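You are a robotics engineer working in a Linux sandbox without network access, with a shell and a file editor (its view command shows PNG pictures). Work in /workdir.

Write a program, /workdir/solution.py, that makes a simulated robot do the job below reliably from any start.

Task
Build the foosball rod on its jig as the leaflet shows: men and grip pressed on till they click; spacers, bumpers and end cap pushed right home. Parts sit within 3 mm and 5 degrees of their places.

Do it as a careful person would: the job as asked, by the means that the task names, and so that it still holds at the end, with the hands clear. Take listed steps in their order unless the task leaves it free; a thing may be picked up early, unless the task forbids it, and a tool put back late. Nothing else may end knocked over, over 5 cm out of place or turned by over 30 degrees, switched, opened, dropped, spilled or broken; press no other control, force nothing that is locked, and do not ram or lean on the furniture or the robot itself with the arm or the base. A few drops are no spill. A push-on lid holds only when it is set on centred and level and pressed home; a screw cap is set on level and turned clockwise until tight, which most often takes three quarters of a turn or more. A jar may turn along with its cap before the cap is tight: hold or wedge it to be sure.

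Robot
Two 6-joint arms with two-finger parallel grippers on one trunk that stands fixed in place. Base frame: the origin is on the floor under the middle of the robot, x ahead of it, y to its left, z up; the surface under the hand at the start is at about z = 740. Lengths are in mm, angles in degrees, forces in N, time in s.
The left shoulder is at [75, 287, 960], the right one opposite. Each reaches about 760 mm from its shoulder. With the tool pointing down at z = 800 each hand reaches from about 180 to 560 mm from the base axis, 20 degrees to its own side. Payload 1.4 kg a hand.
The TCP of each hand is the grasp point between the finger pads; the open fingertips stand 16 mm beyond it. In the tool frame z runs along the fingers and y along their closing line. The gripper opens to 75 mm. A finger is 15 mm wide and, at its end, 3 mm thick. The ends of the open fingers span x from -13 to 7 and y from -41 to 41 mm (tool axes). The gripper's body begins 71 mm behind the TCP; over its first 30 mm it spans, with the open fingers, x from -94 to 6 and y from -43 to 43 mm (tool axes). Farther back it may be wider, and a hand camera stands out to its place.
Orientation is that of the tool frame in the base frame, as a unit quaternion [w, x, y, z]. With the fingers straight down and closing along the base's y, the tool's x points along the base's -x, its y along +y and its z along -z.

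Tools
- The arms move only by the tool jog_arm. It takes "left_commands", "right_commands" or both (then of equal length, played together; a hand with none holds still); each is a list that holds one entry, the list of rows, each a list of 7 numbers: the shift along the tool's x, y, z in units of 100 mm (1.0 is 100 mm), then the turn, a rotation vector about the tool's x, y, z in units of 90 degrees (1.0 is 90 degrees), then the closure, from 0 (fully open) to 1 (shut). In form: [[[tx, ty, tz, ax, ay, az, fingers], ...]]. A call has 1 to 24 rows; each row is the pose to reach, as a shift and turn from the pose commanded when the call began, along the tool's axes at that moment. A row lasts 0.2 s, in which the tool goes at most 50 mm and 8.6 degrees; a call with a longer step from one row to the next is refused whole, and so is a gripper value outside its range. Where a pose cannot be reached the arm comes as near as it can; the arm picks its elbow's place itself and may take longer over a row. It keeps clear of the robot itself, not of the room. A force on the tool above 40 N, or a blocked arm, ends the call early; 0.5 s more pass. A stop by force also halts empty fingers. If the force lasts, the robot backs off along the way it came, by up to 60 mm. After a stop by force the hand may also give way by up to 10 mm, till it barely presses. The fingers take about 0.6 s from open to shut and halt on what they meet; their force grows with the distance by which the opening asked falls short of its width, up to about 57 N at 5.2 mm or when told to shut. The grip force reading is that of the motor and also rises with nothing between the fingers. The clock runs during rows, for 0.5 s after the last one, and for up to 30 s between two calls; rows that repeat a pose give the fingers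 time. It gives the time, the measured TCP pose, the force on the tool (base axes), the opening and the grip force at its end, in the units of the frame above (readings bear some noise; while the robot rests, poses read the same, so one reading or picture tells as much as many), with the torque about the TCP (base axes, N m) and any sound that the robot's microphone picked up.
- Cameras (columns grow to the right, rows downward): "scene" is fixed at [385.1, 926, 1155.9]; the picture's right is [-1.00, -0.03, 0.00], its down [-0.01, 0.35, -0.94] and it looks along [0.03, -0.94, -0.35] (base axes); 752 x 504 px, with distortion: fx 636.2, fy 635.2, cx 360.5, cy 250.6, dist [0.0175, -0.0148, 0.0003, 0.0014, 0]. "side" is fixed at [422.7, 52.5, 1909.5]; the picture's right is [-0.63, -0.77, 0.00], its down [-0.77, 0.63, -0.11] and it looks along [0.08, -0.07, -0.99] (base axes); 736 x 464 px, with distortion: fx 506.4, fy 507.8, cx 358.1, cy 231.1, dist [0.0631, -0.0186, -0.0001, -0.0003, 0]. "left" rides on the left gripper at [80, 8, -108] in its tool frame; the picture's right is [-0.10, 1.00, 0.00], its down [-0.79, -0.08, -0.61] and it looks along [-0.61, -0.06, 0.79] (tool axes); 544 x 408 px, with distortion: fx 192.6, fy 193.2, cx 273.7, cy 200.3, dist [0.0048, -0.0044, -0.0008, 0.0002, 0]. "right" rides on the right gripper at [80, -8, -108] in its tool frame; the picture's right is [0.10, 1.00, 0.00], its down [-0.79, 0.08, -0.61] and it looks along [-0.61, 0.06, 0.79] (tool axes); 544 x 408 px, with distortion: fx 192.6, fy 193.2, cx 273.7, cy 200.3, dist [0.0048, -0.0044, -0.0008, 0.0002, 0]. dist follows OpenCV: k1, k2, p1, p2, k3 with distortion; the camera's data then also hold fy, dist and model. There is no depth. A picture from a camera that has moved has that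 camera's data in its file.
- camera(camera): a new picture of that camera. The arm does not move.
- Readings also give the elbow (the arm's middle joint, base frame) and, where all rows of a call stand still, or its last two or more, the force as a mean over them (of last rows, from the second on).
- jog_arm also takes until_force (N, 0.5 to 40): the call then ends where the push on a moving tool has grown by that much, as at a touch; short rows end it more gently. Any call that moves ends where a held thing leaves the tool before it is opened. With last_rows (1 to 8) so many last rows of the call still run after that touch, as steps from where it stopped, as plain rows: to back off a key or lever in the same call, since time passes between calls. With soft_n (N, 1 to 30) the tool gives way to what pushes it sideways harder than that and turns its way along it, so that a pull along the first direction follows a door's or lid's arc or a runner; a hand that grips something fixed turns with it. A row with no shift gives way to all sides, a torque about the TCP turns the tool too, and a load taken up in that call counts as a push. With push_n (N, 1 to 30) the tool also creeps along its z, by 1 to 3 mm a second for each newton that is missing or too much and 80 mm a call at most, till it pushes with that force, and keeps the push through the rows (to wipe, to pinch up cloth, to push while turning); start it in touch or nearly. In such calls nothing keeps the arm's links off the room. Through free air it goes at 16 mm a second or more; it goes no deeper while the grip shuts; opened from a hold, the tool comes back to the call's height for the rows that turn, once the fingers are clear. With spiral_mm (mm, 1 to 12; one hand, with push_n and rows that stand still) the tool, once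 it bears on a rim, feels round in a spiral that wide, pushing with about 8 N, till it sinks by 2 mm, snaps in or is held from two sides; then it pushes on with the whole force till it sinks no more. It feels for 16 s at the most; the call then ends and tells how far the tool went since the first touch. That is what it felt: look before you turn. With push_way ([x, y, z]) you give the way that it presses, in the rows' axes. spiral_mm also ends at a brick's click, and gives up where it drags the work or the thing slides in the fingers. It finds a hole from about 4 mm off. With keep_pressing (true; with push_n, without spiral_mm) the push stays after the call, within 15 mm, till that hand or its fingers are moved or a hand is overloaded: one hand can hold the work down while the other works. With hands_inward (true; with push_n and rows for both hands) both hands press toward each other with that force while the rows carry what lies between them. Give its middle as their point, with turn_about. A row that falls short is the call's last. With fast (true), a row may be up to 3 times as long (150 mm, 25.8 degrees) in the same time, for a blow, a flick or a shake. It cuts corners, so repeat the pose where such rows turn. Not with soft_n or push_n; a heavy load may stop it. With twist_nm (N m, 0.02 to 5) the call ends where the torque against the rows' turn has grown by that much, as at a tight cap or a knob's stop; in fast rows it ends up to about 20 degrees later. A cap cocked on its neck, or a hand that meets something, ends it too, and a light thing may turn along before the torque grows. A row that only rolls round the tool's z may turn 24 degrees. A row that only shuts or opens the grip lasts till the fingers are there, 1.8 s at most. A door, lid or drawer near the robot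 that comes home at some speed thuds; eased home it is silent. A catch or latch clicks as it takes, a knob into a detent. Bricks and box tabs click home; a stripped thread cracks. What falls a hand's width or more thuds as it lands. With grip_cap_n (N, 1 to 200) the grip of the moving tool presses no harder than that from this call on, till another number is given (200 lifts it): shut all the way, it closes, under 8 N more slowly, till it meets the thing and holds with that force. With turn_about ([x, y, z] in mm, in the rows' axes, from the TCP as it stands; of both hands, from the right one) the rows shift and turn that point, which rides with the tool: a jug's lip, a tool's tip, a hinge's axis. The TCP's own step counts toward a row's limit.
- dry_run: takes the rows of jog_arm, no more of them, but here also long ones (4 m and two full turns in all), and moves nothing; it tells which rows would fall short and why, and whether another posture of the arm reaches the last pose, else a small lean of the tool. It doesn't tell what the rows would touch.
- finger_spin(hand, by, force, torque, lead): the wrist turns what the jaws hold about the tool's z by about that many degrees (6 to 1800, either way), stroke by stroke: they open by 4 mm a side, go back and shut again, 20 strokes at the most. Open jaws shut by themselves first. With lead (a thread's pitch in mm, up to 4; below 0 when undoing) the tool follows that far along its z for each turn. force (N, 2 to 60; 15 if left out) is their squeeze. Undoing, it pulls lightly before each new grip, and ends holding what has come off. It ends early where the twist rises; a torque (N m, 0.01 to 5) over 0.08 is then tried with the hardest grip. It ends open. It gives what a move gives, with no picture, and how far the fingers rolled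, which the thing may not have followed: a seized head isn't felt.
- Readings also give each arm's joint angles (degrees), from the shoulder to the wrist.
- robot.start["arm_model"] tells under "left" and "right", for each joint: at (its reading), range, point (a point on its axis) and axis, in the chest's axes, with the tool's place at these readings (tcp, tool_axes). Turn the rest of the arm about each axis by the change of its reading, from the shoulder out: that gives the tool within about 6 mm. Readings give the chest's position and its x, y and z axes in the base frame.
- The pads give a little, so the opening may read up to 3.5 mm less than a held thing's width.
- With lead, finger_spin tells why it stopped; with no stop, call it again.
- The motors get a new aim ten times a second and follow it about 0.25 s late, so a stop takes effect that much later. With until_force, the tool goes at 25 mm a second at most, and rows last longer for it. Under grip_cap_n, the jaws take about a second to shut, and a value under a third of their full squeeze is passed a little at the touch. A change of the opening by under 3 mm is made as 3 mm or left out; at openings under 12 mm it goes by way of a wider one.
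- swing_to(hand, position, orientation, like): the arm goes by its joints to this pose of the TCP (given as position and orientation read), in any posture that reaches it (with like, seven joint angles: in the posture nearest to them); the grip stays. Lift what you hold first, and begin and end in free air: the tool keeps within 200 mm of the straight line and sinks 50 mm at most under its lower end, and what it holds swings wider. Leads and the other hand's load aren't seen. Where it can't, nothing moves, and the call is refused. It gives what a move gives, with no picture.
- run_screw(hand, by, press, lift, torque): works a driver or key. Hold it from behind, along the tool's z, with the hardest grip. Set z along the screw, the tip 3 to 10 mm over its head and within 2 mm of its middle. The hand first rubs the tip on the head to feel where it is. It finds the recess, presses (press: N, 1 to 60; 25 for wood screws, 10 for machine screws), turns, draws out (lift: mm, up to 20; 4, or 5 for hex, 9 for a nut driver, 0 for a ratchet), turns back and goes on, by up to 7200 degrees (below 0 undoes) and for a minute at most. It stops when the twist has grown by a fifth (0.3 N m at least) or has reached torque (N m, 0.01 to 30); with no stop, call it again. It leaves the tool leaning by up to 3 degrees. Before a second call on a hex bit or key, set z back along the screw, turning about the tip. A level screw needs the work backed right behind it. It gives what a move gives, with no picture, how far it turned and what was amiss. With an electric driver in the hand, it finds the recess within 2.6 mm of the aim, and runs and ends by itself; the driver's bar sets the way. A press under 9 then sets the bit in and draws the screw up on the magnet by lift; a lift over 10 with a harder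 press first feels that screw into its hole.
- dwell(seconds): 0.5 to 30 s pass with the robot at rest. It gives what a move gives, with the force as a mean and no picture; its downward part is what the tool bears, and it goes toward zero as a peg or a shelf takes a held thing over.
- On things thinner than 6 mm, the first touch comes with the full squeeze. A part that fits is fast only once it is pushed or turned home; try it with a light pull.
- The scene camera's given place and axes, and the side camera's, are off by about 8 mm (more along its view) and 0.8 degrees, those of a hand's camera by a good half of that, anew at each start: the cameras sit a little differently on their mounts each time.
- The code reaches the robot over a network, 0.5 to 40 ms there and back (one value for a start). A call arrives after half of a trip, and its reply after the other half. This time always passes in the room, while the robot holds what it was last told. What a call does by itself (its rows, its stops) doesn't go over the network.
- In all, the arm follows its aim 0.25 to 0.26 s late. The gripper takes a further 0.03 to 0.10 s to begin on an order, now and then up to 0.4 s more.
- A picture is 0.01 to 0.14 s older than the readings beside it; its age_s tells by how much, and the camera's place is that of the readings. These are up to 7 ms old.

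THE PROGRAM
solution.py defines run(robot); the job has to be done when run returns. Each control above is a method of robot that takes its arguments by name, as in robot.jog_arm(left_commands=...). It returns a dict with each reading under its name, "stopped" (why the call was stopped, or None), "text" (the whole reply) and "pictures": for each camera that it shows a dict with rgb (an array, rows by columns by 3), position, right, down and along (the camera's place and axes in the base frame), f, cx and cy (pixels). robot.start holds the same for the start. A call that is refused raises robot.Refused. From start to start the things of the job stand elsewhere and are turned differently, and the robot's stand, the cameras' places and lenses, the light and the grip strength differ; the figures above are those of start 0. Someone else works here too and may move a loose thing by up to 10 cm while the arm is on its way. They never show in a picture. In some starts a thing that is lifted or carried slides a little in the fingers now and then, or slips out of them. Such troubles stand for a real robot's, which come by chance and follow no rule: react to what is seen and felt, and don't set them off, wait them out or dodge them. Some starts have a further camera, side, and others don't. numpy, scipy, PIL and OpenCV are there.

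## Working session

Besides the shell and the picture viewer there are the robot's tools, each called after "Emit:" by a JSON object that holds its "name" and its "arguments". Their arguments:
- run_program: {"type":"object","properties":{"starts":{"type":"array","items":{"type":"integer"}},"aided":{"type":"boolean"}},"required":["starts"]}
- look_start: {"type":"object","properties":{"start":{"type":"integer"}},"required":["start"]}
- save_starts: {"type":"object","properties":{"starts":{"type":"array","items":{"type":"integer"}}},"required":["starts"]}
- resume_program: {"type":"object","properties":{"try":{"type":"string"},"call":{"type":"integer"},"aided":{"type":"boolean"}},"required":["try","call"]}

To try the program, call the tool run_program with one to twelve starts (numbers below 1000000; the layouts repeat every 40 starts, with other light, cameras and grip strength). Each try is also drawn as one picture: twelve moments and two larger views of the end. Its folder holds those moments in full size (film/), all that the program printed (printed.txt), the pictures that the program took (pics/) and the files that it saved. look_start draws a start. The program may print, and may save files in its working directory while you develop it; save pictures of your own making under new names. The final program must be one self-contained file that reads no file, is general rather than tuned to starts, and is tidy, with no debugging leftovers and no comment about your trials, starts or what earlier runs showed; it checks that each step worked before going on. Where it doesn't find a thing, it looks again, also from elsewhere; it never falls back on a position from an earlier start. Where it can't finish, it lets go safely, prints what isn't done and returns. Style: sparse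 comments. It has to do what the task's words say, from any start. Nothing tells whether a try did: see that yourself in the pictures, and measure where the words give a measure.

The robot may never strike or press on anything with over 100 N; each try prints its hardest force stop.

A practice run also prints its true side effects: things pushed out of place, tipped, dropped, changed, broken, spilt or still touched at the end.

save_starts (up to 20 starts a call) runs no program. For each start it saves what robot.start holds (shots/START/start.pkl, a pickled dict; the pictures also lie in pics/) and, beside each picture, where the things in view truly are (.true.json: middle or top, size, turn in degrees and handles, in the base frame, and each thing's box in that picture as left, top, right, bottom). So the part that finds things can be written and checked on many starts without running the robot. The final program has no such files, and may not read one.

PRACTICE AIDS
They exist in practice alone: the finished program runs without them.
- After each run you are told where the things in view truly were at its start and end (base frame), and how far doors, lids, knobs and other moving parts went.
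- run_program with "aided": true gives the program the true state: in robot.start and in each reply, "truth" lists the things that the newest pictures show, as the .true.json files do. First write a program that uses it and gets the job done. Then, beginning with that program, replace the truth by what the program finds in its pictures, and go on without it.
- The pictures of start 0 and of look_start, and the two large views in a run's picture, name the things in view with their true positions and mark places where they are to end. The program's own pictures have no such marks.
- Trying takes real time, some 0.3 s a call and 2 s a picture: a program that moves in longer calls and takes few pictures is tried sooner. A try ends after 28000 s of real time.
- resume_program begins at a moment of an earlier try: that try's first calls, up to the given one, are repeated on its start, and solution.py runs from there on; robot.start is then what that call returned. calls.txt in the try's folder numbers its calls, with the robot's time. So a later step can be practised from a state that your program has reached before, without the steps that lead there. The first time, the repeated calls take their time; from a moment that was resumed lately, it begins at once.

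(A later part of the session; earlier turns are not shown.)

```bash
cd /workdir; cat src/f_find.py
```

```text
# ---------------------------------------------------------------- finding things

WOOD_COLOUR = np.array([1, 0.81, 0.6], np.float32)


class Thing:
    def __init__(self, kind, M):
        self.kind, self.shape, self.pose = kind, SHAPES[kind], M
        self.fitted, self.score = False, 0.0

    @property
    def body(self):
        return self.shape, self.pose

    @property
    def middle(self):
        return carry(self.pose, MIDDLES.get(self.kind, ORIGIN))

    @property
    def flat(self):
        """Whether a shell lies on the table, the right way up."""
        return self.middle[2] < 9.5 and self.pose[2, 2] > cos(4)

    def threaded(self, s):
        """Whether a tube is on that side of the fitted rod."""
        x, y, z = place(self.pose)
        return np.hypot(x, z - AXIS) < 5 and 250 < s * y < ROD_END + self.shape.half


def find_jig(view):
    """Poses of the jig in the base frame that suit the view, best first."""
    bodies = [(JIG, np.eye(4)), (ROD, ROD_REST)]
    trials = grid(np.arange(-60, 61, 6), np.arange(-72, 73, 8), (-16, 0, 16), (-2.4, -0.8, 0.8, 2.4))
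    found = []
    for x, y in grid((480, 600, 720), (-130, 20, 170)):
        edges = Edges(view, [(s, pose([x, y, 740]) @ M) for s, M in bodies], most=300)
        if len(edges.uv) > 100:
            poses = pose(trials[:, :3] + [x, y, 740], rz(trials[:, 3]))
            score = view.lined_up(view.project(carry(poses, edges.points - [x, y, 740])), edges.across).mean(1)
            found.append((score.max(), poses[score.argmax()]))
    fits = [(Fit([view], [(s, J @ M) for s, M in bodies], place(J), spread((10, 10, 8), (0.8, 0.8, 1)), most=500), J)
            for _, J in sorted(found, key=lambda f: -f[0])[:4]]
    return [fit.move @ J for fit, J in sorted(fits, key=lambda f: -f[0].score)]


def colours(view):
    """How red, white and black each pixel is, from 0 to 1, against the colour of the wood."""
    if not hasattr(view, "masks"):
        uv = view.project(grid(np.arange(-210, 70, 8), np.arange(-560, 561, 8), [0]))
        u, v = uv[view.inside(uv)].astype(int).T
        rgb = cv2.GaussianBlur(view.rgb.astype(np.float32), (0, 0), 0.6)
        wood = rgb[v, u][view.free[v, u] > 0]
        wood = np.median(wood if len(wood) > 20 else rgb.reshape(-1, 3), 0)
        r, g, b = np.moveaxis(rgb / wood * WOOD_COLOUR, 2, 0)
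        # Differences between the channels aren't changed by sheen.
        tan, red, light = (r - b) / 0.4, (r - 1.8 * g + 0.8 * b) / (r - 0.5 * g + 0.1), (r + g + b) / WOOD_COLOUR.sum()
        woody = ((tan > 0.5) & (red < 0.15)).astype(np.float32)
        tan, light = (c * (cv2.blur(woody, (61, 61)) + 0.02) / (cv2.blur(c * woody, (61, 61)) + 0.02) for c in (tan, light))
        view.masks = {RED: np.clip((red - 0.08) / 0.14, 0, 1) * np.clip((r - g - 0.08) / 0.08, 0, 1),
                      WHITE: np.clip((0.6 - tan / np.maximum(light, 1)) / 0.25, 0, 1) * np.clip((light - 0.8) / 0.2, 0, 1),
                      BLACK: np.clip((0.46 - tan) / 0.24, 0, 1) * np.clip((0.95 - light) / 0.2, 0, 1)}
    return view.masks


def evidence(view, material, others):
    """For each pixel, 1 where it has that colour, -1 where it hasn't and 0 where that tells nothing."""
    mask = colours(view)[material]
    table = np.zeros(mask.shape, np.uint8)
    rim = np.r_[grid(np.linspace(TABLE_EDGE, 150, 30), (-595, 595), [0]), grid((TABLE_EDGE, 150), np.linspace(-595, 595, 60), [0])]
    cv2.fillConvexPoly(table, cv2.convexHull(view.project(rim).astype(np.int32)), 1)
    alike = [(shape, M) for shape, M in others if material in shape.material or shape is ROD
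             or (material == WHITE and shape is SHAPES["striped"])]
    telling = view.free * table * (1 - cv2.dilate(view.outline(alike), np.ones((2, 2))))
    if material == WHITE:
        size = int(30 * view.f[0] / view.eye[2])
        glare = cv2.blur(mask * telling, (2 * size,) * 2) / (cv2.blur(telling, (2 * size,) * 2) + 0.1) > 0.33
        telling = telling * (1 - cv2.dilate(glare.astype(np.uint8), np.ones((size, size))))
    return (2 * mask - 1) * telling


def best_views(views, points, count=2):
    """The views that show most of the points, and largest."""
    def worth(view):
        uv = view.project(points)
        return (view.inside(uv) * view.sample(view.free, uv)).mean() ** 2 / norm(view.eye - points.mean(0))
    return sorted(views, key=worth, reverse=True)[:count]


def plan_form(yaw):
    """A shell's outline about its middle, on a 2.5 mm grid."""
    form = np.zeros((57, 57), np.uint8)
    for part in SHAPES["plain"].parts:
        corners = carry(rz(yaw), part - MIDDLES["plain"])[:, :2] / 2.5 + 28
        cv2.fillConvexPoly(form, cv2.convexHull(np.round(corners * 8).astype(np.int32)), 1, shift=3)
    return form.astype(np.float32)


FORMS = [plan_form(yaw) for yaw in range(0, 360, 6)]


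def shell_matches(views, others, z):
    """Where a shell's outline at height z covers red that the bodies don't account for: match, middle and yaw, best first."""
    xs, ys = np.arange(-300, 170, 2.5), np.arange(-680, 680, 2.5)
    points = np.stack([*np.meshgrid(xs, ys), np.full((len(ys), len(xs)), z)], -1)
    total, weight = 0, 1e-4
    for view in views:
        sign = evidence(view, RED, others)
        sign = np.maximum(sign, np.minimum(2 * colours(view)[WHITE] - 1, cv2.dilate(sign, np.ones((9, 9)))) * (sign != 0))
        uv, far = view.project(points), norm(points - view.eye, axis=-1)
        value = view.sample(sign, uv) * view.inside(uv) * (view.eye[2] / far) ** 4 * (300 / far) ** 2
        total, weight = total + np.maximum(value, 0), weight + np.abs(value)
    red = (total / weight).astype(np.float32)
    scores = np.array([cv2.filter2D(red, -1, (1.6 * f - 0.6 * cv2.dilate(f, np.ones((7, 7)))) / f.sum(), borderType=0) for f in FORMS])
    matches = []
    while scores.max() > 0.3 and len(matches) < 12:
        k, j, i = np.unravel_index(scores.argmax(), scores.shape)
        matches.append((scores.max(), points[j, i], 6 * k))
        rows = slice(max(j - 60, 0), j + 60)
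        taken = np.zeros_like(red)
        taken[j, i] = 1
        taken = cv2.filter2D(taken[rows], -1, FORMS[k][::-1, ::-1].copy(), borderType=0)
        for form, score in zip(FORMS, scores):
            score[rows] -= 2 * cv2.filter2D(taken, -1, form / form.sum(), borderType=0)
    return matches


def match_shell(kinds, rolls, point, yaw, slack, views, others):
    """The shell, of those kinds and rolled by one of those angles, that best fits the views near a match."""
    best, options = best_views(views, point + box(-40, 40, -40, 40, 0, 1), 3 if len(rolls) > 1 else 2), []
    for kind, roll, end in itertools.product(sorted(set(kinds)), rolls, (0, 180)):
        thing = Thing(kind, pose(point, rz(yaw + end) @ rx(roll)) @ pose(-MIDDLES[kind]))
        fit = Fit(best, [thing.body], point, spread(*slack, rz(yaw)), others, most=200)
        thing.pose = fit.move @ thing.pose
        sunk = max(-2.5 - carry(thing.pose, thing.shape.hull)[:, 2].min(), 0)
        thing.score = fit.score * min(fit.count / 120, 1) - 0.06 * (roll != 0) - 0.03 * sunk
        options.append(thing)
    print("   shell", point, yaw, *(f"{t.score:.2f}" for t in options))  #D
    return max(options, key=lambda t: t.score)


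def find_shells(kinds, views, others):
    """Shells of the wanted kinds: first those that lie flat on the table, then any at other heights and slants."""
    kinds, found = [kind for kind in kinds if kind in MIDDLES], []

    def bodies():
        return [*others, *(t.body for t in found)]

    for _, point, yaw in shell_matches(views, others, 7) if kinds else []:
        thing = kinds and match_shell(kinds, [0], point, yaw, ((4, 4, 1), (1, 1, 4)), views, bodies())
        if thing and thing.score > 0.53:
            found.append(thing)
            kinds.remove(thing.kind)
    while kinds:
        matches = sorted((m for z in (7, 19, 34, 52) for m in shell_matches(views, bodies(), z)[:2]), key=lambda m: -m[0])
        options = [match_shell(kinds, (0, 180, 90, -90), point, yaw, ((5, 4, 5), (12, 9, 5)), views, bodies())
                   for _, point, yaw in matches[:3]]
        thing = max(options, key=lambda t: t.score, default=None)
        if thing is None or thing.score < 0.33:
            break
        found.append(thing)
        kinds.remove(thing.kind)
    return found


def laid_flat(kind, M):
    """The pose in which a shell that is let go at M, with its lower end on the table, comes to lie."""
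    end = np.array([FOOT if M[2, 0] > 0 else HEAD, 0, MIDDLES[kind][2]])
    return pose([*carry(M, end)[:2], 7], rz(angle(*M[:2, 0]))) @ pose(-end)


def along(centre, axis):
    """The pose of a tube with that middle and axis, its y level."""
    y = unit(np.cross(EZ + [1e-6, 0, 0], axis))
    return pose(centre, np.stack([np.cross(y, axis), y, axis], -1))


def ribbing(view, poses):
    """Square mm of a bumper, at each pose, on which the picture's lines run round its axis as its ribs and bore do."""
    rings = (12.8, -4.5, 0), (12.8, 0, 0), (12.8, 4.5, 0), (8.5, -10, -1), (8.5, 10, 1)
    points = np.vstack([circle(r, z, 16) for r, z, _ in rings])
    normals = np.vstack([circle(1 - abs(face), face, 16) for _, _, face in rings])
    uv, ahead = (view.project(carry(poses @ rz(a), points)) for a in (0, 2))
    facing = (unit(carry(inv(poses), view.eye)[:, None] - points) * normals).sum(-1)
    return 18 * (np.clip(facing * 1.3 - 0.3, 0, 1) * view.lined_up(uv, unit(ahead - uv)[..., ::-1] * [1, -1])).sum(1)


def match_tube(shape, views, signs, others, centre, scatter):
    """The pose near centre at which the tube's outline covers most of its colour and least else, and that area in square mm."""
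    rng, size, samples = np.random.default_rng(0), np.hypot(shape.radius, shape.half), []
    for view, sign in zip(views, signs):
        far = norm(view.eye - centre)
        across = unit(np.cross(view.eye - centre, [EX, np.cross(view.eye - centre, EX)]))
        disc = rng.permutation(grid(*[np.linspace(-1, 1, 34)] * 2))
        points = centre + disc[norm(disc, axis=1) < 1] @ across * (size + 2 * scatter)
        uv, rays = view.project(points), unit(points - view.eye)
        value = view.sample(sign, uv) * view.inside(uv) * (cast(others, view.eye, rays)[0] > far - 4)
        samples.append((view.eye, rays[value != 0].astype(np.float32), value[value != 0] * ((size + 2 * scatter) * 2 / 33) ** 2))

    def score(trials):
        c, a = trials[:, :3].astype(np.float32), unit(trials[:, 3:]).astype(np.float32)
        lowest = c[:, 2] - shape.half * np.abs(a[:, 2]) - shape.radius * np.hypot(a[:, 0], a[:, 1])
        total = -10 * np.minimum(lowest, 0) ** 2
        for eye, rays, value in samples:
            w = eye.astype(np.float32) - c
            s, slope = (w * a).sum(1, keepdims=True), a @ rays.T + 1e-7
            A, B, C = 1.00001 - slope ** 2, w @ rays.T - s * slope, (w * w).sum(1, keepdims=True) - s * s
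            t0, t1 = (-shape.half - s) / slope, (shape.half - s) / slope
            nearest, first, last = (np.sqrt(np.abs((A * t + 2 * B) * t + C))
                                    for t in (np.clip(-B / A, np.minimum(t0, t1), np.maximum(t0, t1)), t0, t1))
            cover = np.clip(np.minimum(shape.radius - nearest, np.maximum(first, last) - shape.bore + 9 * (not shape.bore)) * 0.7 + 0.5, 0, 1)
            total = total + cover @ value / len(samples)
        if shape is SHAPES["bumper"]:
            total = total + sum(ribbing(view, along(c, a)) for view in views) / len(views)
        return total

    axes = unit(rng.standard_normal((400, 3)) * ([1, 1, 0.2] if shape.half > 20 else 1))
    trials = np.c_[centre + rng.standard_normal((400, 3)) * scatter * 0.6, axes]
    for k in range(7):
        best = trials[np.argsort(-score(trials))[:max(8, 30 - 5 * k)]]
        noise = rng.standard_normal((160, 6)) * np.r_[[scatter * 0.5] * 3, [3 / size] * 3] * 0.68 ** k
        trials = np.r_[best, best[rng.integers(len(best), size=160)] + noise]
        trials[:, 3:] = unit(trials[:, 3:])
    return along(best[0, :3], best[0, 3:]), float(score(best[:1])[0])


def at_rest(kind, M):
    """The pose of a loose tube, set level or upright where it nearly is, and down on what bears it."""
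    shape, (x, y, z), axis = SHAPES[kind], place(M), M[:3, 2]
    axis = unit(axis * ([1, 1, 0] if abs(axis[2]) < 0.12 else EZ if abs(axis[2]) > 0.985 else 1))
    floor = 3.3 * (-198 < x < -110 and 350 < abs(y) < 440)
    levels = np.array([floor + shape.half * abs(axis[2]) + shape.radius * norm(axis[:2]), CRADLES[kind][2], z + 4])
    k = np.abs(levels - z).argmin()
    a = np.cross(M[:3, 2], axis)
    return pose([x, y, levels[k] if k < 2 else z], turn(np.degrees(a)) @ M[:3, :3])


def mouth_first(shape, M, views, others):
    """The pose of a cap or grip, turned so that its z leaves the end that shows a dark bore."""
    vote = -0.03 * np.sign(M[1, 3]) * M[1, 2]
    for end in (1, -1):
        total, weight = 0, 0.1
        for view in views:
            bore, rim = (carry(M, circle(r, end * shape.half, 12)) for r in (4.5, shape.radius / 2 + 4))
            facing, far = end * unit(view.eye - bore.mean(0)) @ M[:3, 2], norm(bore - view.eye, axis=1)
            if (facing > 0.2 and view.inside(view.project(rim)).all()
                    and (cast([*others, *view.hand], view.eye, unit(bore - view.eye))[0] > far).all()):
                dark, light = (np.percentile(view.sample(view.light, view.project(points)), 30) + 3 for points in (bore, rim))
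                w = (facing * 300 / far[0]) ** 2
                total, weight = total + w * np.clip(0.87 - dark / light, -0.15, 0.3), weight + w
        vote += end * total / weight
        print(f"      end {end * M[:3, 2].round(1)} {total / weight:.2f} {weight:.1f}")  #D
    return M if vote > 0 else M @ rx(180)


def explain(kinds, centre, views, others):
    """For each kind, how well such a tube near centre accounts for the views, and that tube."""
    best, options = best_views(views, centre + box(-20, 20, -20, 20, -10, 10), 3), {}
    signs = [evidence(view, SHAPES[kinds[0]].material[0], others) for view in best]
    for kind in set(kinds):
        shape = SHAPES[kind]
        M, area = match_tube(shape, best, signs, others, centre, 18 if kind == "grip" else 6)
        if not shape.bore:
            M = mouth_first(shape, M, views, others)
        fit = Fit(best, [(shape, M)], place(M), spread(1.5, 5), others, most=300, seek=False)
        options[kind] = area * (0.7 + fit.score / 2), Thing(kind, at_rest(kind, fit.move @ M))
        print(f"   tube {centre} {kind} {place(fit.move @ M).round()} {(fit.move @ M)[:3, 2].round(2)} area {area:.0f} fit {fit.score:.2f} {fit.count}")  #D
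    return options


def most_coloured(points, views, material, size, others):
    """The point round which the views show most of a colour that the bodies don't account for, or None."""
    votes, weight = 0, 2e-4
    for view in views:
        uv, far = view.project(points), norm(points - view.eye, axis=1)
        w = view.inside(uv) * view.sample(view.free, uv) * (view.eye[2] / far) ** 2 * (200 / far) ** 2
        blurred = cv2.GaussianBlur(np.maximum(evidence(view, material, others), 0), (0, 0), size * view.f[0] / view.eye[2])
        votes, weight = votes + w * view.sample(blurred, uv), weight + w + 0.01
    return points[(votes / weight).argmax()] if (votes / weight).max() > 0.08 else None


def find_threaded(kind, s, views, others):
    """A tube of that kind on that side of the fitted rod, where its colour shows beside the steel; or None."""
    shape = SHAPES[kind]
    ys = np.arange(HOMES[kind] - shape.half - 3, ROD_END + 2 * shape.half)
    points, total, weight = place(on_rod(s, ys, 0)), 0, 0.1
    for view in views:
        sign, sight = evidence(view, shape.material[0], others), points - view.eye
        for side in (1, -1):
            uv = view.project(points + side * unit(np.cross(sight, EY)) * (shape.radius / 2 + 4.5))
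            value = view.sample(sign, uv) * view.inside(uv) * (150 / norm(sight, axis=1)) ** 2
            total, weight = total + value, weight + np.abs(value)
    profile = ndimage.gaussian_filter1d(ndimage.uniform_filter1d(total / weight, int(2 * shape.half), mode="constant"), 2)
    M = on_rod(s, ys[profile.argmax()], 0)
    fit = Fit(best_views(views, carry(M, shape.hull)), [(shape, M)], place(M), spread((0.3, 2, 0.3), 0.5), others, most=300)
    print(f"   threaded {kind} {s} {ys[profile.argmax()]} {profile.max():.2f} fit {fit.score:.2f} {fit.x[1]:.1f}")  #D
    return Thing(kind, fit.move @ M) if profile.max() > 0.3 and fit.score > 0.25 else None


def find_tubes(kinds, views, others):
    """Rings, cap and grip of the wanted kinds, wherever their colour isn't accounted for by the other bodies."""
    def likeliest(blob):
        return max(blob.values(), key=lambda option: option[0])[1]

    found = []
    for group, size in ((["grip"], 16), (["spacer"], 5.5), (["bumper", "cap"], 5.5)):
        wanted, blobs, bodies = [kind for kind in kinds if kind in group], [], [*others, *(t.body for t in found)]
        points = grid(np.arange(-240, 140, 4), np.arange(-580, 581, 4), (12, 26, 44))
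        for _ in range(len(wanted) + 2):
            known = bodies + [likeliest(blob).body for blob in blobs]
            centre = most_coloured(points, views, TUBES[group[0]][2], size, known) if len(blobs) < len(wanted) else None
            if centre is None:
                break
            blob = explain(wanted, centre, views, known)
            if max(worth for worth, _ in blob.values()) > 22 * size:
                blobs.append(blob)
            points = points[norm((points - centre)[:, :2], axis=1) > 12]
        for k in [*range(len(blobs))] * 2:
            centre, rest = place(likeliest(blobs[k]).pose), [likeliest(blob) for blob in blobs if blob is not blobs[k]]
            if any(norm(place(t.pose) - centre) < 45 for t in rest):
                blobs[k] = explain(wanted, centre, views, bodies + [t.body for t in rest])
        if blobs:
            worth = np.array([[blob[kind][0] for kind in wanted] for blob in blobs])
            found += [blobs[i][wanted[j]][1] for i, j in zip(*linear_sum_assignment(-worth))]
    return found
```

```bash
cd /workdir; cat src/g_job.py
```

```text
# ---------------------------------------------------------------- seeing, moving and handling

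SLIP = spread((3, 0.5, 4), (1, 10, 1))
NAMES = {"plain": "plain shell", "striped": "striped shell", "spacer": "spacer", "bumper": "bumper", "cap": "end cap", "grip": "grip"}
SQUEEZE = {"spacer": 30, "bumper": 12, "cap": 12, "grip": 25}


class Cell:
    """The two arms, what is known of the things, and the skills that all steps share."""

    def __init__(self, robot):
        self.robot, self.arms = robot, [Arm(robot, name) for name in SIDE]
        self.things, self.rod = [], Thing("rod", ROD_REST)
        self.misses, self.setbacks, self.rng = [], 0, np.random.default_rng(0)

    def loose(self, kind=None):
        return [t for t in self.things if not t.fitted and kind in (None, t.kind)]

    def bodies(self, but=()):
        held = [arm.held for arm in self.arms]
        return [(JIG, np.eye(4)), *(t.body for t in [self.rod, *self.things] if t not in but and t not in held)]

    def relief(self, *but):
        return Relief(self.bodies(but))

    def picks(self, arm, thing):
        """The cost of each grasp on the thing, shuffled a little after setbacks so that others get a turn."""
        G = GRASPS[thing.kind]
        whim = self.rng.random(len(G.costs)) * 0.25 * min(self.setbacks, 4)
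        return access(arm, thing.pose @ G.tools, self.relief(thing), G.openings) + G.costs + whim

    # -------- seeing

    def check_hold(self, arm, view, wide):
        """Sees how the held thing sits: near where it was taken, or else within the wide prior."""
        thing, shape = arm.held, arm.held.shape
        if thing.kind in TUBES and shape.material[0] == BLACK and abs(arm.taken[1, 2]) < 0.7:
            shape = tube_shape(*TUBES[thing.kind], squash=min(1, arm.width / 2 / shape.radius))
        narrow = spread((0.5, 0.2, 1.3), (0.3, 2, 0.3)) if thing.kind in TUBES else spread((1.2, 0.5, 1.2), (1, 3, 1))
        view.pose, view.hand = arm.mount, hand_bodies(np.eye(4), arm.width)
        fit = Fit([view], [(shape, arm.taken)], PIVOT, narrow, most=500)
        print(f"    in hand {fit.score:.2f} {fit.count} {fit.x.round(1)}")  #D
        if wide is not None or fit.score < 0.3:
            slid = best_fit([view], [(shape, arm.in_hand)], PIVOT, SLIP if wide is None else wide)
            if slid.score > max(fit.score + 0.1, 0.35):
                print(f"    SLID {slid.score:.2f} {slid.count} {slid.x.round(1)}")  #D
                arm.in_hand = arm.taken = slid.move @ arm.in_hand
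                thing.score = slid.score
                return
        thing.score = fit.score
        if fit.score > 0.3:
            arm.in_hand = fit.move @ arm.taken

    def look(self, arm, wide=None):
        """Takes a picture, and from it how the held thing sits and where the hand is."""
        view = arm.view()
        if arm.held and arm.held is not self.rod:
            self.still_held(arm)
            self.check_hold(arm, view, wide)
        loose = self.loose() + [self.rod] * (self.rod.pose is not ROD_REST and not self.rod.fitted)
        fit = arm.locate(view, arm.q, arm.width, self.bodies(loose), [t.body for t in loose if t is not arm.held])
        print(f"    look {arm.name} {fit.score:.2f} {fit.count} {fit.x.round(1)} sd {np.sqrt(np.diag(fit.cov))[:3].round(2)}")  #D
        if arm.held and arm.held is not self.rod:
            arm.held.pose = arm.tool @ arm.in_hand
        return view

    def still_held(self, arm):
        if arm.width < 5:
            thing, arm.held = arm.held, None
            self.lose(thing, "slipped out of the hand")

    def lose(self, thing, why):
        self.things.remove(thing)
        self.misses.append(thing.middle)
        raise Trouble(f"the {NAMES[thing.kind]} {why}")

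    def refind(self, thing, view, slack):
        fit = best_fit([view], [thing.body], thing.middle, slack, self.bodies([thing]))
        print(f"    refind {fit.score:.2f} {fit.count} {fit.x.round(1)}")  #D
        # What was missed here before, and yet found here again, is only hard to see.
        if fit.score < 0.4 - 0.12 * sum(norm(thing.middle - miss) < 12 for miss in self.misses):
            self.lose(thing, "isn't where it was expected")
        thing.pose = fit.move @ thing.pose
        if thing.kind in TUBES and thing.pose[2, 3] < 38:
            thing.pose = at_rest(thing.kind, thing.pose)

    def survey(self):
        """Finds the jig, how each arm errs, and the loose parts."""
        jig = find_jig(View(self.robot.start["pictures"]["scene"]))[0]
        print("jig", place(jig).round())  #D
        views = []
        for arm in self.arms:
            arm.base = inv(jig)
            arm.stay()
        for arm in self.arms:
            shots = []
            for y, opening in ((110, 75), (290, 30), (440, 55)):
                self.travel(arm, viewpoint(arm, np.array([-105, y * arm.s, 0]), 320, self.relief()), opening)
                shots.append((arm.view(), arm.q, arm.width))
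                arm.find_fingers(shots[-1][0], arm.width)
            print("mount", gap(arm.mount, arm.told_mount).round(1))  #D
            for shot in shots + shots[:1]:
                fit = arm.locate(*shot, self.bodies(), [])
                print(f"    survey {arm.name} {fit.score:.2f} {fit.count} {fit.x.round(1)}")  #D
            views += [shot[0] for shot in shots]
            arm.stay()
        self.list_parts(views)

    def missing(self):
        kinds = ["plain", "striped"] * 5 + ["spacer", "bumper"] * 2 + ["cap", "grip"]
        for thing in self.things:
            if thing.kind in kinds:
                kinds.remove(thing.kind)
        return kinds

    def views_of(self, arm, point, distance, yaws=(0, -30, 30)):
        """A picture of that place, or none if the camera can't get there."""
        M = viewpoint(arm, np.array(point, float), distance, self.relief(), yaws)
        if M is None:
            return []
        self.travel(arm, M, 75)
        return [self.look(arm)]

    def list_parts(self, views):
        """Keeps the things that the views show in their places and finds the rest, the doubtful ones from near by."""
        for thing in self.loose() if self.rod.fitted else self.things[:]:
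            best = best_views(views, carry(thing.pose, thing.shape.hull))
            fit = Fit(best, [thing.body], thing.middle, spread(1, 1), self.bodies([thing]), most=200, seek=False)
            if fit.score < 0.35:
                print(f"   gone {thing.kind} {place(thing.pose).round()} {fit.score:.2f}")  #D
                self.things.remove(thing)
        for arm in self.arms if self.rod.fitted else []:
            kind = next((kind for kind in ("spacer", "bumper", ENDS[arm.name]) if not self.is_on(kind, arm)), None)
            if kind in self.missing():
                near = [view for y in (300, 420) for view in self.views_of(arm, (0, y * arm.s, AXIS), 170)]
                self.things += filter(None, [find_threaded(kind, arm.s, near, self.bodies())])
        doubtful = [t for t in self.add_missing(views) if t.kind in TUBES or t.score < 0.53 or not t.flat]
        spots = np.array([t.middle for t in doubtful])
        while len(spots):
            near = norm(spots - spots[0], axis=1) < 105
            point, spots = spots[near].mean(0), spots[~near]
            for yaw in (-80, 0, 80):
                views += self.views_of(self.arms[int(point[1] < 0)], point, 190, np.array([1, 0.6]) * yaw * np.sign(point[1]))
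        if doubtful:
            self.things = [t for t in self.things if t not in doubtful]
            self.add_missing(views)
        print("missing", self.missing())  #D

    def add_missing(self, views):
        count = len(self.things)
        for find in (find_shells, find_tubes):
            self.things += find(self.missing(), views, self.bodies())
        return self.things[count:]

    def is_on(self, kind, arm):
        return any(t.kind == kind and t.fitted and t.threaded(arm.s) for t in self.things)

    def take_stock(self):
        """Looks over the loose parts anew, and from more places while some are missing."""
        views = []
        for x, distance, ys in ((-105, 320, (110, 290, 440)), (20, 260, (80, 260, 430)), (-150, 220, (70, 230, 390, 520))):
            for arm, y in itertools.product(self.arms, ys):
                views += self.views_of(arm, (x, y * arm.s, 0), distance)
            self.list_parts(views)
            if not self.missing():
                return

    # -------- moving

    def park(self, arm):
        home = arm.base @ pose([270, 390 * arm.s, 960], DOWN)
        if norm(place(home) - place(arm.goal)) > 30:
            arm.trim = np.zeros(6)
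            arm.follow(route(arm, home, self.relief()))

    def travel(self, arm, M, opening=None):
        for other in self.arms:
            if other is not arm and arm.s * (M[1, 3] - other.goal[1, 3]) < 330:
                self.park(other)
        path = route(arm, M, self.relief())
        if opening is not None:
            arm.opening = opening
        arm.trim = np.zeros(6)
        if arm.follow(path)["stopped"]:
            raise Trouble("the hand was stopped on its way")
        print("    travel", gap(arm.tool, M).round(1))  #D
        # A miss in free air tells how far the robot's commanded pose has strayed from the one kept here.
        share = 1 if norm(gap(arm.tool, M) * [1, 1, 1, 3, 3, 3]) > 9 else 0.3
        arm.aim = links(joints(arm.aim, arm.s)[0] + (arm.q - arm.asked) * share, arm.s)[-1]

    def take(self, arm, thing, grasp, opening):
        """Comes down on the thing, watching it, and shuts the jaws."""
        slack = spread((3, 3, 1), 6) if thing.kind in TUBES else spread((3, 3, 0.7), (1, 1, 3)) if thing.flat else spread((3, 3, 2), 3)
        tool = thing.pose @ grasp
        up = upward(tool)
        self.travel(arm, shifted(tool @ pose([0, 0, -25]), up * 35), opening)
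        self.refind(thing, self.look(arm), slack)
        arm.slide(shifted(thing.pose @ grasp, up * 18), 20)
        self.refind(thing, self.look(arm), slack / 2)
        tool = thing.pose @ grasp
        settle({arm: shifted(tool, up * 18)}, (1.2, 1.2, 4), 2)
        arm.slide(tool, 6)
        settle({arm: tool}, (1.5, 2, 1.5), 2)
        reply = arm.grip(0, SQUEEZE.get(thing.kind, 200))
        print("    gripped", arm.width, reply[arm.name + "_gripper_force"], gap(arm.tool, tool).round(1))  #D
        if arm.width < 6:
            self.lose(thing, "wasn't between the jaws")
        arm.held, arm.trim = thing, np.zeros(6)
        arm.in_hand = arm.taken = as_gripped(thing.kind, inv(arm.tool) @ thing.pose)

    def pick(self, arm, thing, grasp, opening):
        self.take(arm, thing, grasp, opening)
        arm.slide(shifted(arm.goal, EZ * 30))
        if thing.kind in TUBES:
            self.look(arm, spread((2, 1, 2), (2, 6, 2)))
            return
        skew = angle(np.abs(grasp[1:3, 1]).max(), abs(grasp[0, 1]))
        self.look(arm, spread((2 + skew / 10, 1 + skew / 20, 2), (2, 6, 2 + skew * 0.4)))
        if thing.score < 0.3:
            arm.slide(shifted(arm.goal, -EZ * 30), 6)
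            self.lose(self.let_go(arm), "can't be made out in the hand")

    def let_go(self, arm, force=None):
        """Opens the jaws, at rest or leaning on with a slight force, and draws the hand away."""
        thing = arm.held
        thing.pose = arm.tool @ arm.in_hand
        if force is None:
            arm.stay()
        arm.follow([arm.goal] * 2, ORIGIN if force is None else force)
        wide = 2 * thing.shape.radius if thing.kind in TUBES and abs(arm.in_hand[1, 2]) < 0.7 else arm.width
        arm.grip(wide + 9)
        arm.held, up = None, upward(arm.goal)
        arm.follow([*arm.way(shifted(arm.goal, up * 22), 7)[:-1], *[shifted(arm.goal @ pose([0, 0, -15]), up * 35)] * 2])
        return thing

    def put_down(self, arm, spot):
        self.travel(arm, shifted(spot @ inv(arm.in_hand), EZ * 20))
        self.look(arm, SLIP)
        if arm.held.kind in TUBES:
            settle({arm: shifted(spot @ inv(arm.in_hand), EZ * 12)}, (1.5, 1.5, 4), 2)
        arm.slide(shifted(spot @ inv(arm.in_hand), -EZ * 4), 6)
        thing, slack = self.let_go(arm), spread((3, 3, 1.5), (3, 3, 4))
        if thing.kind not in TUBES:
            thing.pose, slack = laid_flat(thing.kind, thing.pose), spread((4, 4, 0.7), (1, 1, 5))
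        aslant = thing.kind not in TUBES and spot[2, 2] < cos(10)
        for view in self.views_of(arm, thing.middle, 200) if aslant else [self.look(arm)]:
            self.refind(thing, view, slack * (1 + 3 * aslant))
```

```bash
cd /workdir; sed -n 1,260p src/h_steps.py
```

```text
# ---------------------------------------------------------------- the steps

SEATS = pose(np.c_[0 * NESTS, NESTS, 0 * NESTS + AXIS])
ROD_SEAT = pose([0, 0, AXIS])
ROLLS = np.arange(-10, 66, 5.0)
PUSH = {"spacer": 6, "bumper": 14, "cap": 17, "grip": 30}
FLEX = 0.47  # mm a newton by which the readings run ahead of a tool that pushes


class Job(Cell):

    # -------- laying a thing where it can be taken better

    def shell_spots(self, thing):
        """Free places on the table, with the shell level or else aslant, and the cost of fitting it from each."""
        G, middle = GRASPS[thing.kind], MIDDLES[thing.kind]
        relief = Relief([*self.bodies([thing]), (ROD, ROD_SEAT)])
        x, y, yaw = grid((-150, -135, -120, -80), np.arange(-440, 441, 20), (0, -20, 20, -45, 45, -75, 75)).T
        spots = pose(np.c_[x, y, 0 * x + 7 - middle[2]], rz(yaw))
        feet = carry(spots, np.r_[thing.shape.hull[::3], thing.shape.middles])
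        free = (relief.clearance(feet * [1, 1, 0], 8) > -0.5) & (feet[..., 0].min(1) > TABLE_EDGE + 18)
        spots, yaw, tools = spots[free], yaw[free], G.tools[G.final & (G.openings > 40)]
        seats = SEATS[self.free_seats(thing.kind) or [2]]
        onward = np.min([(access(a, spots[:, None] @ tools, relief, 44) + access(a, seats[:, None] @ tools, BARE, 38).min(0)).min(1)
                         for a in self.arms], 0)
        cost = np.minimum(onward, 6) + np.abs(yaw) / 200 + norm(place(spots) - place(thing.pose), axis=1) / 2000
        best = np.argsort(cost)[:200]
        options = [(spots[best], cost[best])]
        for roll, pitch in ((0, 0), (45, 0), (-45, 0), *((0, s * a) for a in (12, 25, 40, 55, 70) for s in (1, -1))):
            M = spots[best[::2]] @ twist(np.r_[ORIGIN, roll, pitch, 0], [HEAD if pitch > 0 else FOOT, 0, middle[2]])
            lift = 4 - carry(M, thing.shape.hull)[..., 2].min(1)
            options.append((shifted(M, np.outer(lift, EZ)), cost[best[::2]] + 2 + abs(roll + pitch) / 30))
        return [np.concatenate(column) for column in zip(*options)]

    def tube_spots(self, thing, in_hand, s):
        """Ways to stand the tube in a free cradle, or to lay it on the table, on that side."""
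        relief, shape = self.relief(thing), thing.shape
        yaw, lean = grid((-90, 0, 90), np.arange(-40, 53, 15 if abs(in_hand[1, 2]) > 0.7 else 2)).T
        R = rz(yaw) @ ry(-lean) @ DOWN @ pose(R=in_hand)
        flat, level = np.abs(R[:, 2, 2]) > cos(2), np.abs(R[:, 2, 2]) < sin(2)
        options = []
        for x, y in grid((-165, -135), np.arange(-60, 320, 40) * s):
            if relief.clearance(np.array([[x, y, 0]]), int(shape.half) + 30) > -0.5:
                options += [(shifted(M, [x, y, shape.half if down else shape.radius]), 1.5 - down / 2 - y * s / 1000)
                            for M, down in zip(R[flat | level], flat[flat | level])]
        for x, y, z in [CRADLES[kind] for kind in (("spacer", "bumper") if shape.bore else (thing.kind,))]:
            if relief.clearance(np.array([[x, y * s, 18]]), 18) > -0.5:
                options += [(shifted(M, [x, y * s, z]), 0) for M in R[level & (np.abs(R[:, 1, 2]) > 0.9)]]
        return np.array([M for M, _ in options]).reshape(-1, 4, 4), np.array([cost for _, cost in options])

    def best_spot(self, arm, thing, in_hand, s, relief, spots=None):
        """Where to put the thing, held like that, and the cost."""
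        spots, cost = self.tube_spots(thing, in_hand, s) if thing.kind in TUBES else spots or self.shell_spots(thing)
        if not len(spots):
            return None, np.inf
        cost = cost + access(arm, spots @ inv(in_hand), relief, 40)
        return spots[cost.argmin()], cost.min()

    def restage(self, thing, s=1):
        G, relief, options = GRASPS[thing.kind], self.relief(thing), []
        spots = None if thing.kind in TUBES else self.shell_spots(thing)
        for arm in self.arms:
            picks = self.picks(arm, thing)
            for k in np.argsort(picks)[:min(80, np.isfinite(picks).sum())]:
                if all(picks[k] < cost - 0.5 for cost, _, _ in options):
                    in_hand = as_gripped(thing.kind, inv(G.tools[k]))
                    options.append((picks[k] + self.best_spot(arm, thing, in_hand, s, relief, spots)[1], arm, k))
        cost, arm, k = min(options, key=lambda o: o[0], default=(np.inf, None, None))
        if not np.isfinite(cost):
            self.lose(thing, "lies where it can't be taken")
        print(f"restage {thing.kind} at {place(thing.pose).round()} {arm.name} grasp {k} cost {cost:.1f}")  #D
        self.pick(arm, thing, G.tools[k], G.openings[k])
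        self.set_aside(arm, s)

    def set_aside(self, arm, s):
        spot, cost = self.best_spot(arm, arm.held, arm.in_hand, s, self.relief(arm.held))
        if not np.isfinite(cost):
            raise Trouble(f"there is no place to put the {NAMES[arm.held.kind]}")
        print("    stage at", place(spot), rotvec(spot).round(), cost)  #D
        self.put_down(arm, spot)

    # -------- shells

    def free_seats(self, kind):
        taken = [t.pose[1, 3] for t in self.things if t.kind == kind and t.fitted]
        return [j for j, y in enumerate(NESTS) if all(abs(y - other) > 50 for other in taken)]

    def fit_shell(self, kind):
        """Fits the shell that costs least, or else lays one where it can be taken for fitting."""
        G, free, shells = GRASPS[kind], self.free_seats(kind), self.loose(kind)
        if not shells:
            raise Trouble(f"a {NAMES[kind]} wasn't found")
        picks = {(t, arm): self.picks(arm, t) for t in shells for arm in self.arms}
        fits = {arm: np.where(G.final, access(arm, SEATS[free][:, None] @ G.tools, BARE, 38), np.inf) for arm in self.arms}
        table = np.array([np.min([(picks[t, arm] + fits[arm]).min(1) for arm in self.arms], 0) for t in shells])
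        rows, columns = linear_sum_assignment(np.minimum(table, 4))
        i, j = min(zip(rows, columns), key=lambda pair: table[pair])
        if table[i, j] >= 4:
            return self.restage(min(shells, key=lambda t: min(picks[t, arm].min() for arm in self.arms)))
        thing = shells[i]
        arm = min(self.arms, key=lambda a: (picks[thing, a] + fits[a][j]).min())
        k = (picks[thing, arm] + fits[arm][j]).argmin()
        print(f"{kind} at {place(thing.pose)[:2].round()} {angle(*thing.pose[:2, 0]):.0f} {arm.name} grasp {k} -> {free[j]}")  #D
        self.pick(arm, thing, G.tools[k], G.openings[k])
        self.seat_shell(arm, SEATS[free[j]])

    def seat_shell(self, arm, seat):
        thing, plain = arm.held, arm.held.kind == "plain"
        self.travel(arm, shifted(seat @ inv(arm.in_hand), EZ * 22))
        self.look(arm, SLIP)
        out, across, bias = arm.outward, np.cross(EZ, arm.outward), 0.0
        for attempt in range(4):
            if not np.isfinite(access(arm, (seat @ inv(arm.in_hand))[None], BARE, 38)[0]):
                raise Trouble(f"the {NAMES[thing.kind]} sits badly in the hand")
            # A soft arm that bears down creeps outward, so the shell starts short of its place and is swept over it.
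            start = shifted(seat, across * bias - out * (1.5 + 0.7 * attempt))
            self.hover(arm, shifted(start, EZ * (7 if plain else 9)))
            tool, t = start @ inv(arm.in_hand), np.arange(18)
            way = arm.way(tool, 2.5)
            wobble = np.outer(sin(t * 72) * np.minimum(t, 17 - t).clip(0, 2) * (1 + 0.2 * attempt), across)
            sweep = shifted(tool, np.outer(np.minimum(t / 15, 1) * (4.5 + attempt), out))
            arm.follow([*way, *sweep], np.outer(np.r_[np.zeros(len(way)), np.full(18, 1.5)], -EZ),
                       np.r_[np.zeros((len(way), 6)), arm.inch(wobble)])
            self.look(arm)
            miss = gap(thing.pose, seat)
            print("    down", miss.round(1), arm.force.round(1))  #D
            if in_nest(miss, 0) if plain else miss[2] < 2.6 + 0.5 * attempt and self.snap(arm):
                break
            bias = np.clip(bias - 0.6 * miss[:3] @ across, -3, 3)
        else:
            raise Trouble(f"the {NAMES[thing.kind]} doesn't go home")
        self.let_go(arm)
        thing.fitted, thing.pose = not plain, seat
        view = self.look(arm)
        if plain:
            self.refind(thing, view, spread(1.5, 2))
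            miss = gap(thing.pose, seat)
            print("    left at", miss.round(1))  #D
            if not in_nest(miss, 0.2 * self.setbacks):
                raise Trouble("a plain shell isn't down in its nest")
            thing.fitted, thing.pose = True, shifted(seat, miss[:3].clip(-0.8, 0.8) * [1, 1, 0])

    def hover(self, arm, goal):
        """Brings the held shell to the goal, by sight."""
        arm.slide(goal @ inv(arm.in_hand), 6)
        for _ in range(3):
            settle({arm: goal @ inv(arm.in_hand)}, (0.7, 0.7, 2.5), 4)
            self.look(arm)
            print("    over", gap(arm.held.pose, goal).round(1))  #D
            if norm(gap(arm.held.pose, goal)[:2]) < 1:
                return

    def snap(self, arm):
        """Presses in harder and harder strokes, partly along the fingers to spare the wrist, till the halves click."""
        way = arm.goal[:3, 2] * [0.5, 0.5, 0] - EZ
        for peak in (19, 25, 31):
            stroke = np.r_[np.arange(2.5, peak, 2.5), [peak] * 4, np.arange(peak - 6, 1, -6), 1, 1]
            reply = arm.follow([arm.goal] * len(stroke), np.outer(stroke, way))
            print("    press", peak, arm.force.round(1))  #D
            self.still_held(arm)
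            if clicked(reply) or reply["stopped"]:
                break
        return clicked(reply)

    # -------- the rod

    def rod_grasp(self, arm):
        y, lean, tilt, side = grid(np.r_[180, 330:450:20], np.arange(0, 76, 5), (-30, -15, 0, 15), (1, -1)).T
        grasps = pose(np.outer(y * arm.s, EY), ry(-lean) @ rz(90 * arm.s * side) @ DOWN @ ry(tilt)) @ pose([0, 0, -3])
        relief = self.relief(self.rod)
        cost = sum(access(arm, M @ grasps, relief, 34) for M in (self.rod.pose, ROD_SEAT))
        cost += (lean + np.abs(tilt)) / 60 + 0.4 * (y > 180) + 0.3 * (side < 0)
        print("rod grasp", arm.name, [v[cost.argmin()] for v in (y, lean, tilt, side, cost)])  #D
        if not np.isfinite(cost.min()):
            raise Trouble("the rod is out of reach")
        return grasps[cost.argmin()]

    def look_at_rod(self, slack=1.0):
        views = [self.look(arm) for arm in self.arms]
        if self.arms[0].held:
            if min(arm.width for arm in self.arms) < 8:
                raise Trouble("the rod slipped out of a hand")
            poses = [arm.tool @ arm.in_hand for arm in self.arms]
            ys = [inv(arm.in_hand)[1, 3] for arm in self.arms]
            a, b = (carry(M, EY * y) for M, y in zip(poses, ys))
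            y, x = unit(a - b), unit(np.cross(a - b, poses[0][:3, 2] + poses[1][:3, 2]))
            self.rod.pose = pose((a + b - y * sum(ys)) / 2, np.c_[x, y, np.cross(x, y)])
        fit = Fit(views, [self.rod.body], place(self.rod.pose), spread((0.6, 1.2, 0.6), (0.12, 0.7, 0.12)) * slack ** 2,
                  self.bodies([self.rod]))
        self.rod.pose = fit.move @ self.rod.pose
        print(f"    rod {fit.score:.2f} {fit.count} {fit.x.round(1)} at {gap(self.rod.pose, ROD_SEAT).round(1)}")  #D
        for arm in self.arms:
            arm.in_hand = inv(arm.tool) @ self.rod.pose
        return gap(self.rod.pose, ROD_SEAT)

    def holding(self, M):
        """The poses of both hands that put the rod at M."""
        return {arm: M @ inv(arm.in_hand) for arm in self.arms}

    def bear(self, load):
        for arm in self.arms:
            arm.load = load

    def fit_rod(self):
        for thing in self.loose():
            x, y, _ = carry(thing.pose, thing.shape.hull).T
            if x.min() < 22 and x.max() > -22 and np.abs(y).min() < ROD_END + 70:
                return self.restage(thing, np.sign(y.mean()))
        grasps = {arm: self.rod_grasp(arm) for arm in self.arms}
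        for arm, grasp in grasps.items():
            self.travel(arm, shifted(self.rod.pose @ grasp @ pose([0, 0, -25]), EZ * 25), 34)
        self.look_at_rod(2)
        move({arm: self.rod.pose @ grasp @ pose([0, 0, -22]) for arm, grasp in grasps.items()})
        self.look_at_rod()
        goals = {arm: self.rod.pose @ grasp for arm, grasp in grasps.items()}
        move(goals, 6)
        settle(goals, 1.2, 3)
        grip(self.arms, 0)
        print("    gripped", [(a.width, a.force) for a in self.arms])  #D
        if not all(11 < arm.width < 20 for arm in self.arms):
            raise Trouble("the jaws missed the rod")
        for arm in self.arms:
            arm.held, arm.in_hand = self.rod, inv(arm.tool) @ self.rod.pose
        self.bear(2.5)
        height = max(self.rod.pose[2, 3] + 20, 80)
        move(self.holding(shifted(self.rod.pose, EZ * (height - self.rod.pose[2, 3]))), 10)
        move(self.holding(pose([0, 0, height])), 12)
        self.look_at_rod(3)
        for attempt in range(3):
            self.bear(2.5)
            over = shifted(ROD_SEAT, EZ * 10)
            move(self.holding(over), 6)
            for _ in range(4):
                settle(self.holding(over), (0.7, 0.7, 2), 3)
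                miss = self.look_at_rod()
                if norm(miss[:2]) < 0.8 and abs(miss[4]) < 3 and abs(miss[5]) < 0.2:
                    break
            move(self.holding(ROD_SEAT), 2.5)
            self.bear(0)
            t = np.arange(16)
            wobble = np.c_[0.5 * cos(t * 90), sin(t * 45), 0 * t] * (np.minimum(t, 15 - t).clip(0, 2) * (1 + 0.7 * attempt))[:, None]
            play({arm: arm.orders([M] * 16, -2 * EZ) + arm.inch(wobble) for arm, M in self.holding(ROD_SEAT).items()})
            if rod_is_in(self.look_at_rod(), 0.5):
                break
        self.release_rod()
        views = [view for arm in self.arms for view in self.views_of(arm, (0, 150 * arm.s, AXIS), 170)]
        M = shifted(ROD_SEAT, EZ * 1.5)
        fit = best_fit(views, [(ROD, M)], place(M), spread((0.5, 2.5, 2), (0.3, 6, 0.1)), self.bodies([self.rod]), 900)
        self.rod.pose = fit.move @ M
        print(f"    rod left {fit.score:.2f} {fit.count} at {gap(self.rod.pose, ROD_SEAT).round(1)}")  #D
        if fit.score < 0.25 or not rod_is_in(gap(self.rod.pose, ROD_SEAT), 0.4 * self.setbacks):
            raise Trouble("the rod's pins aren't in their holes")
        self.rod.fitted, self.rod.pose = True, shifted(ROD_SEAT, EY * self.rod.pose[1, 3].clip(-0.8, 0.8))

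    def release_rod(self):
        for arm in self.arms:
            arm.stay()
            arm.held, arm.load = None, 0
```

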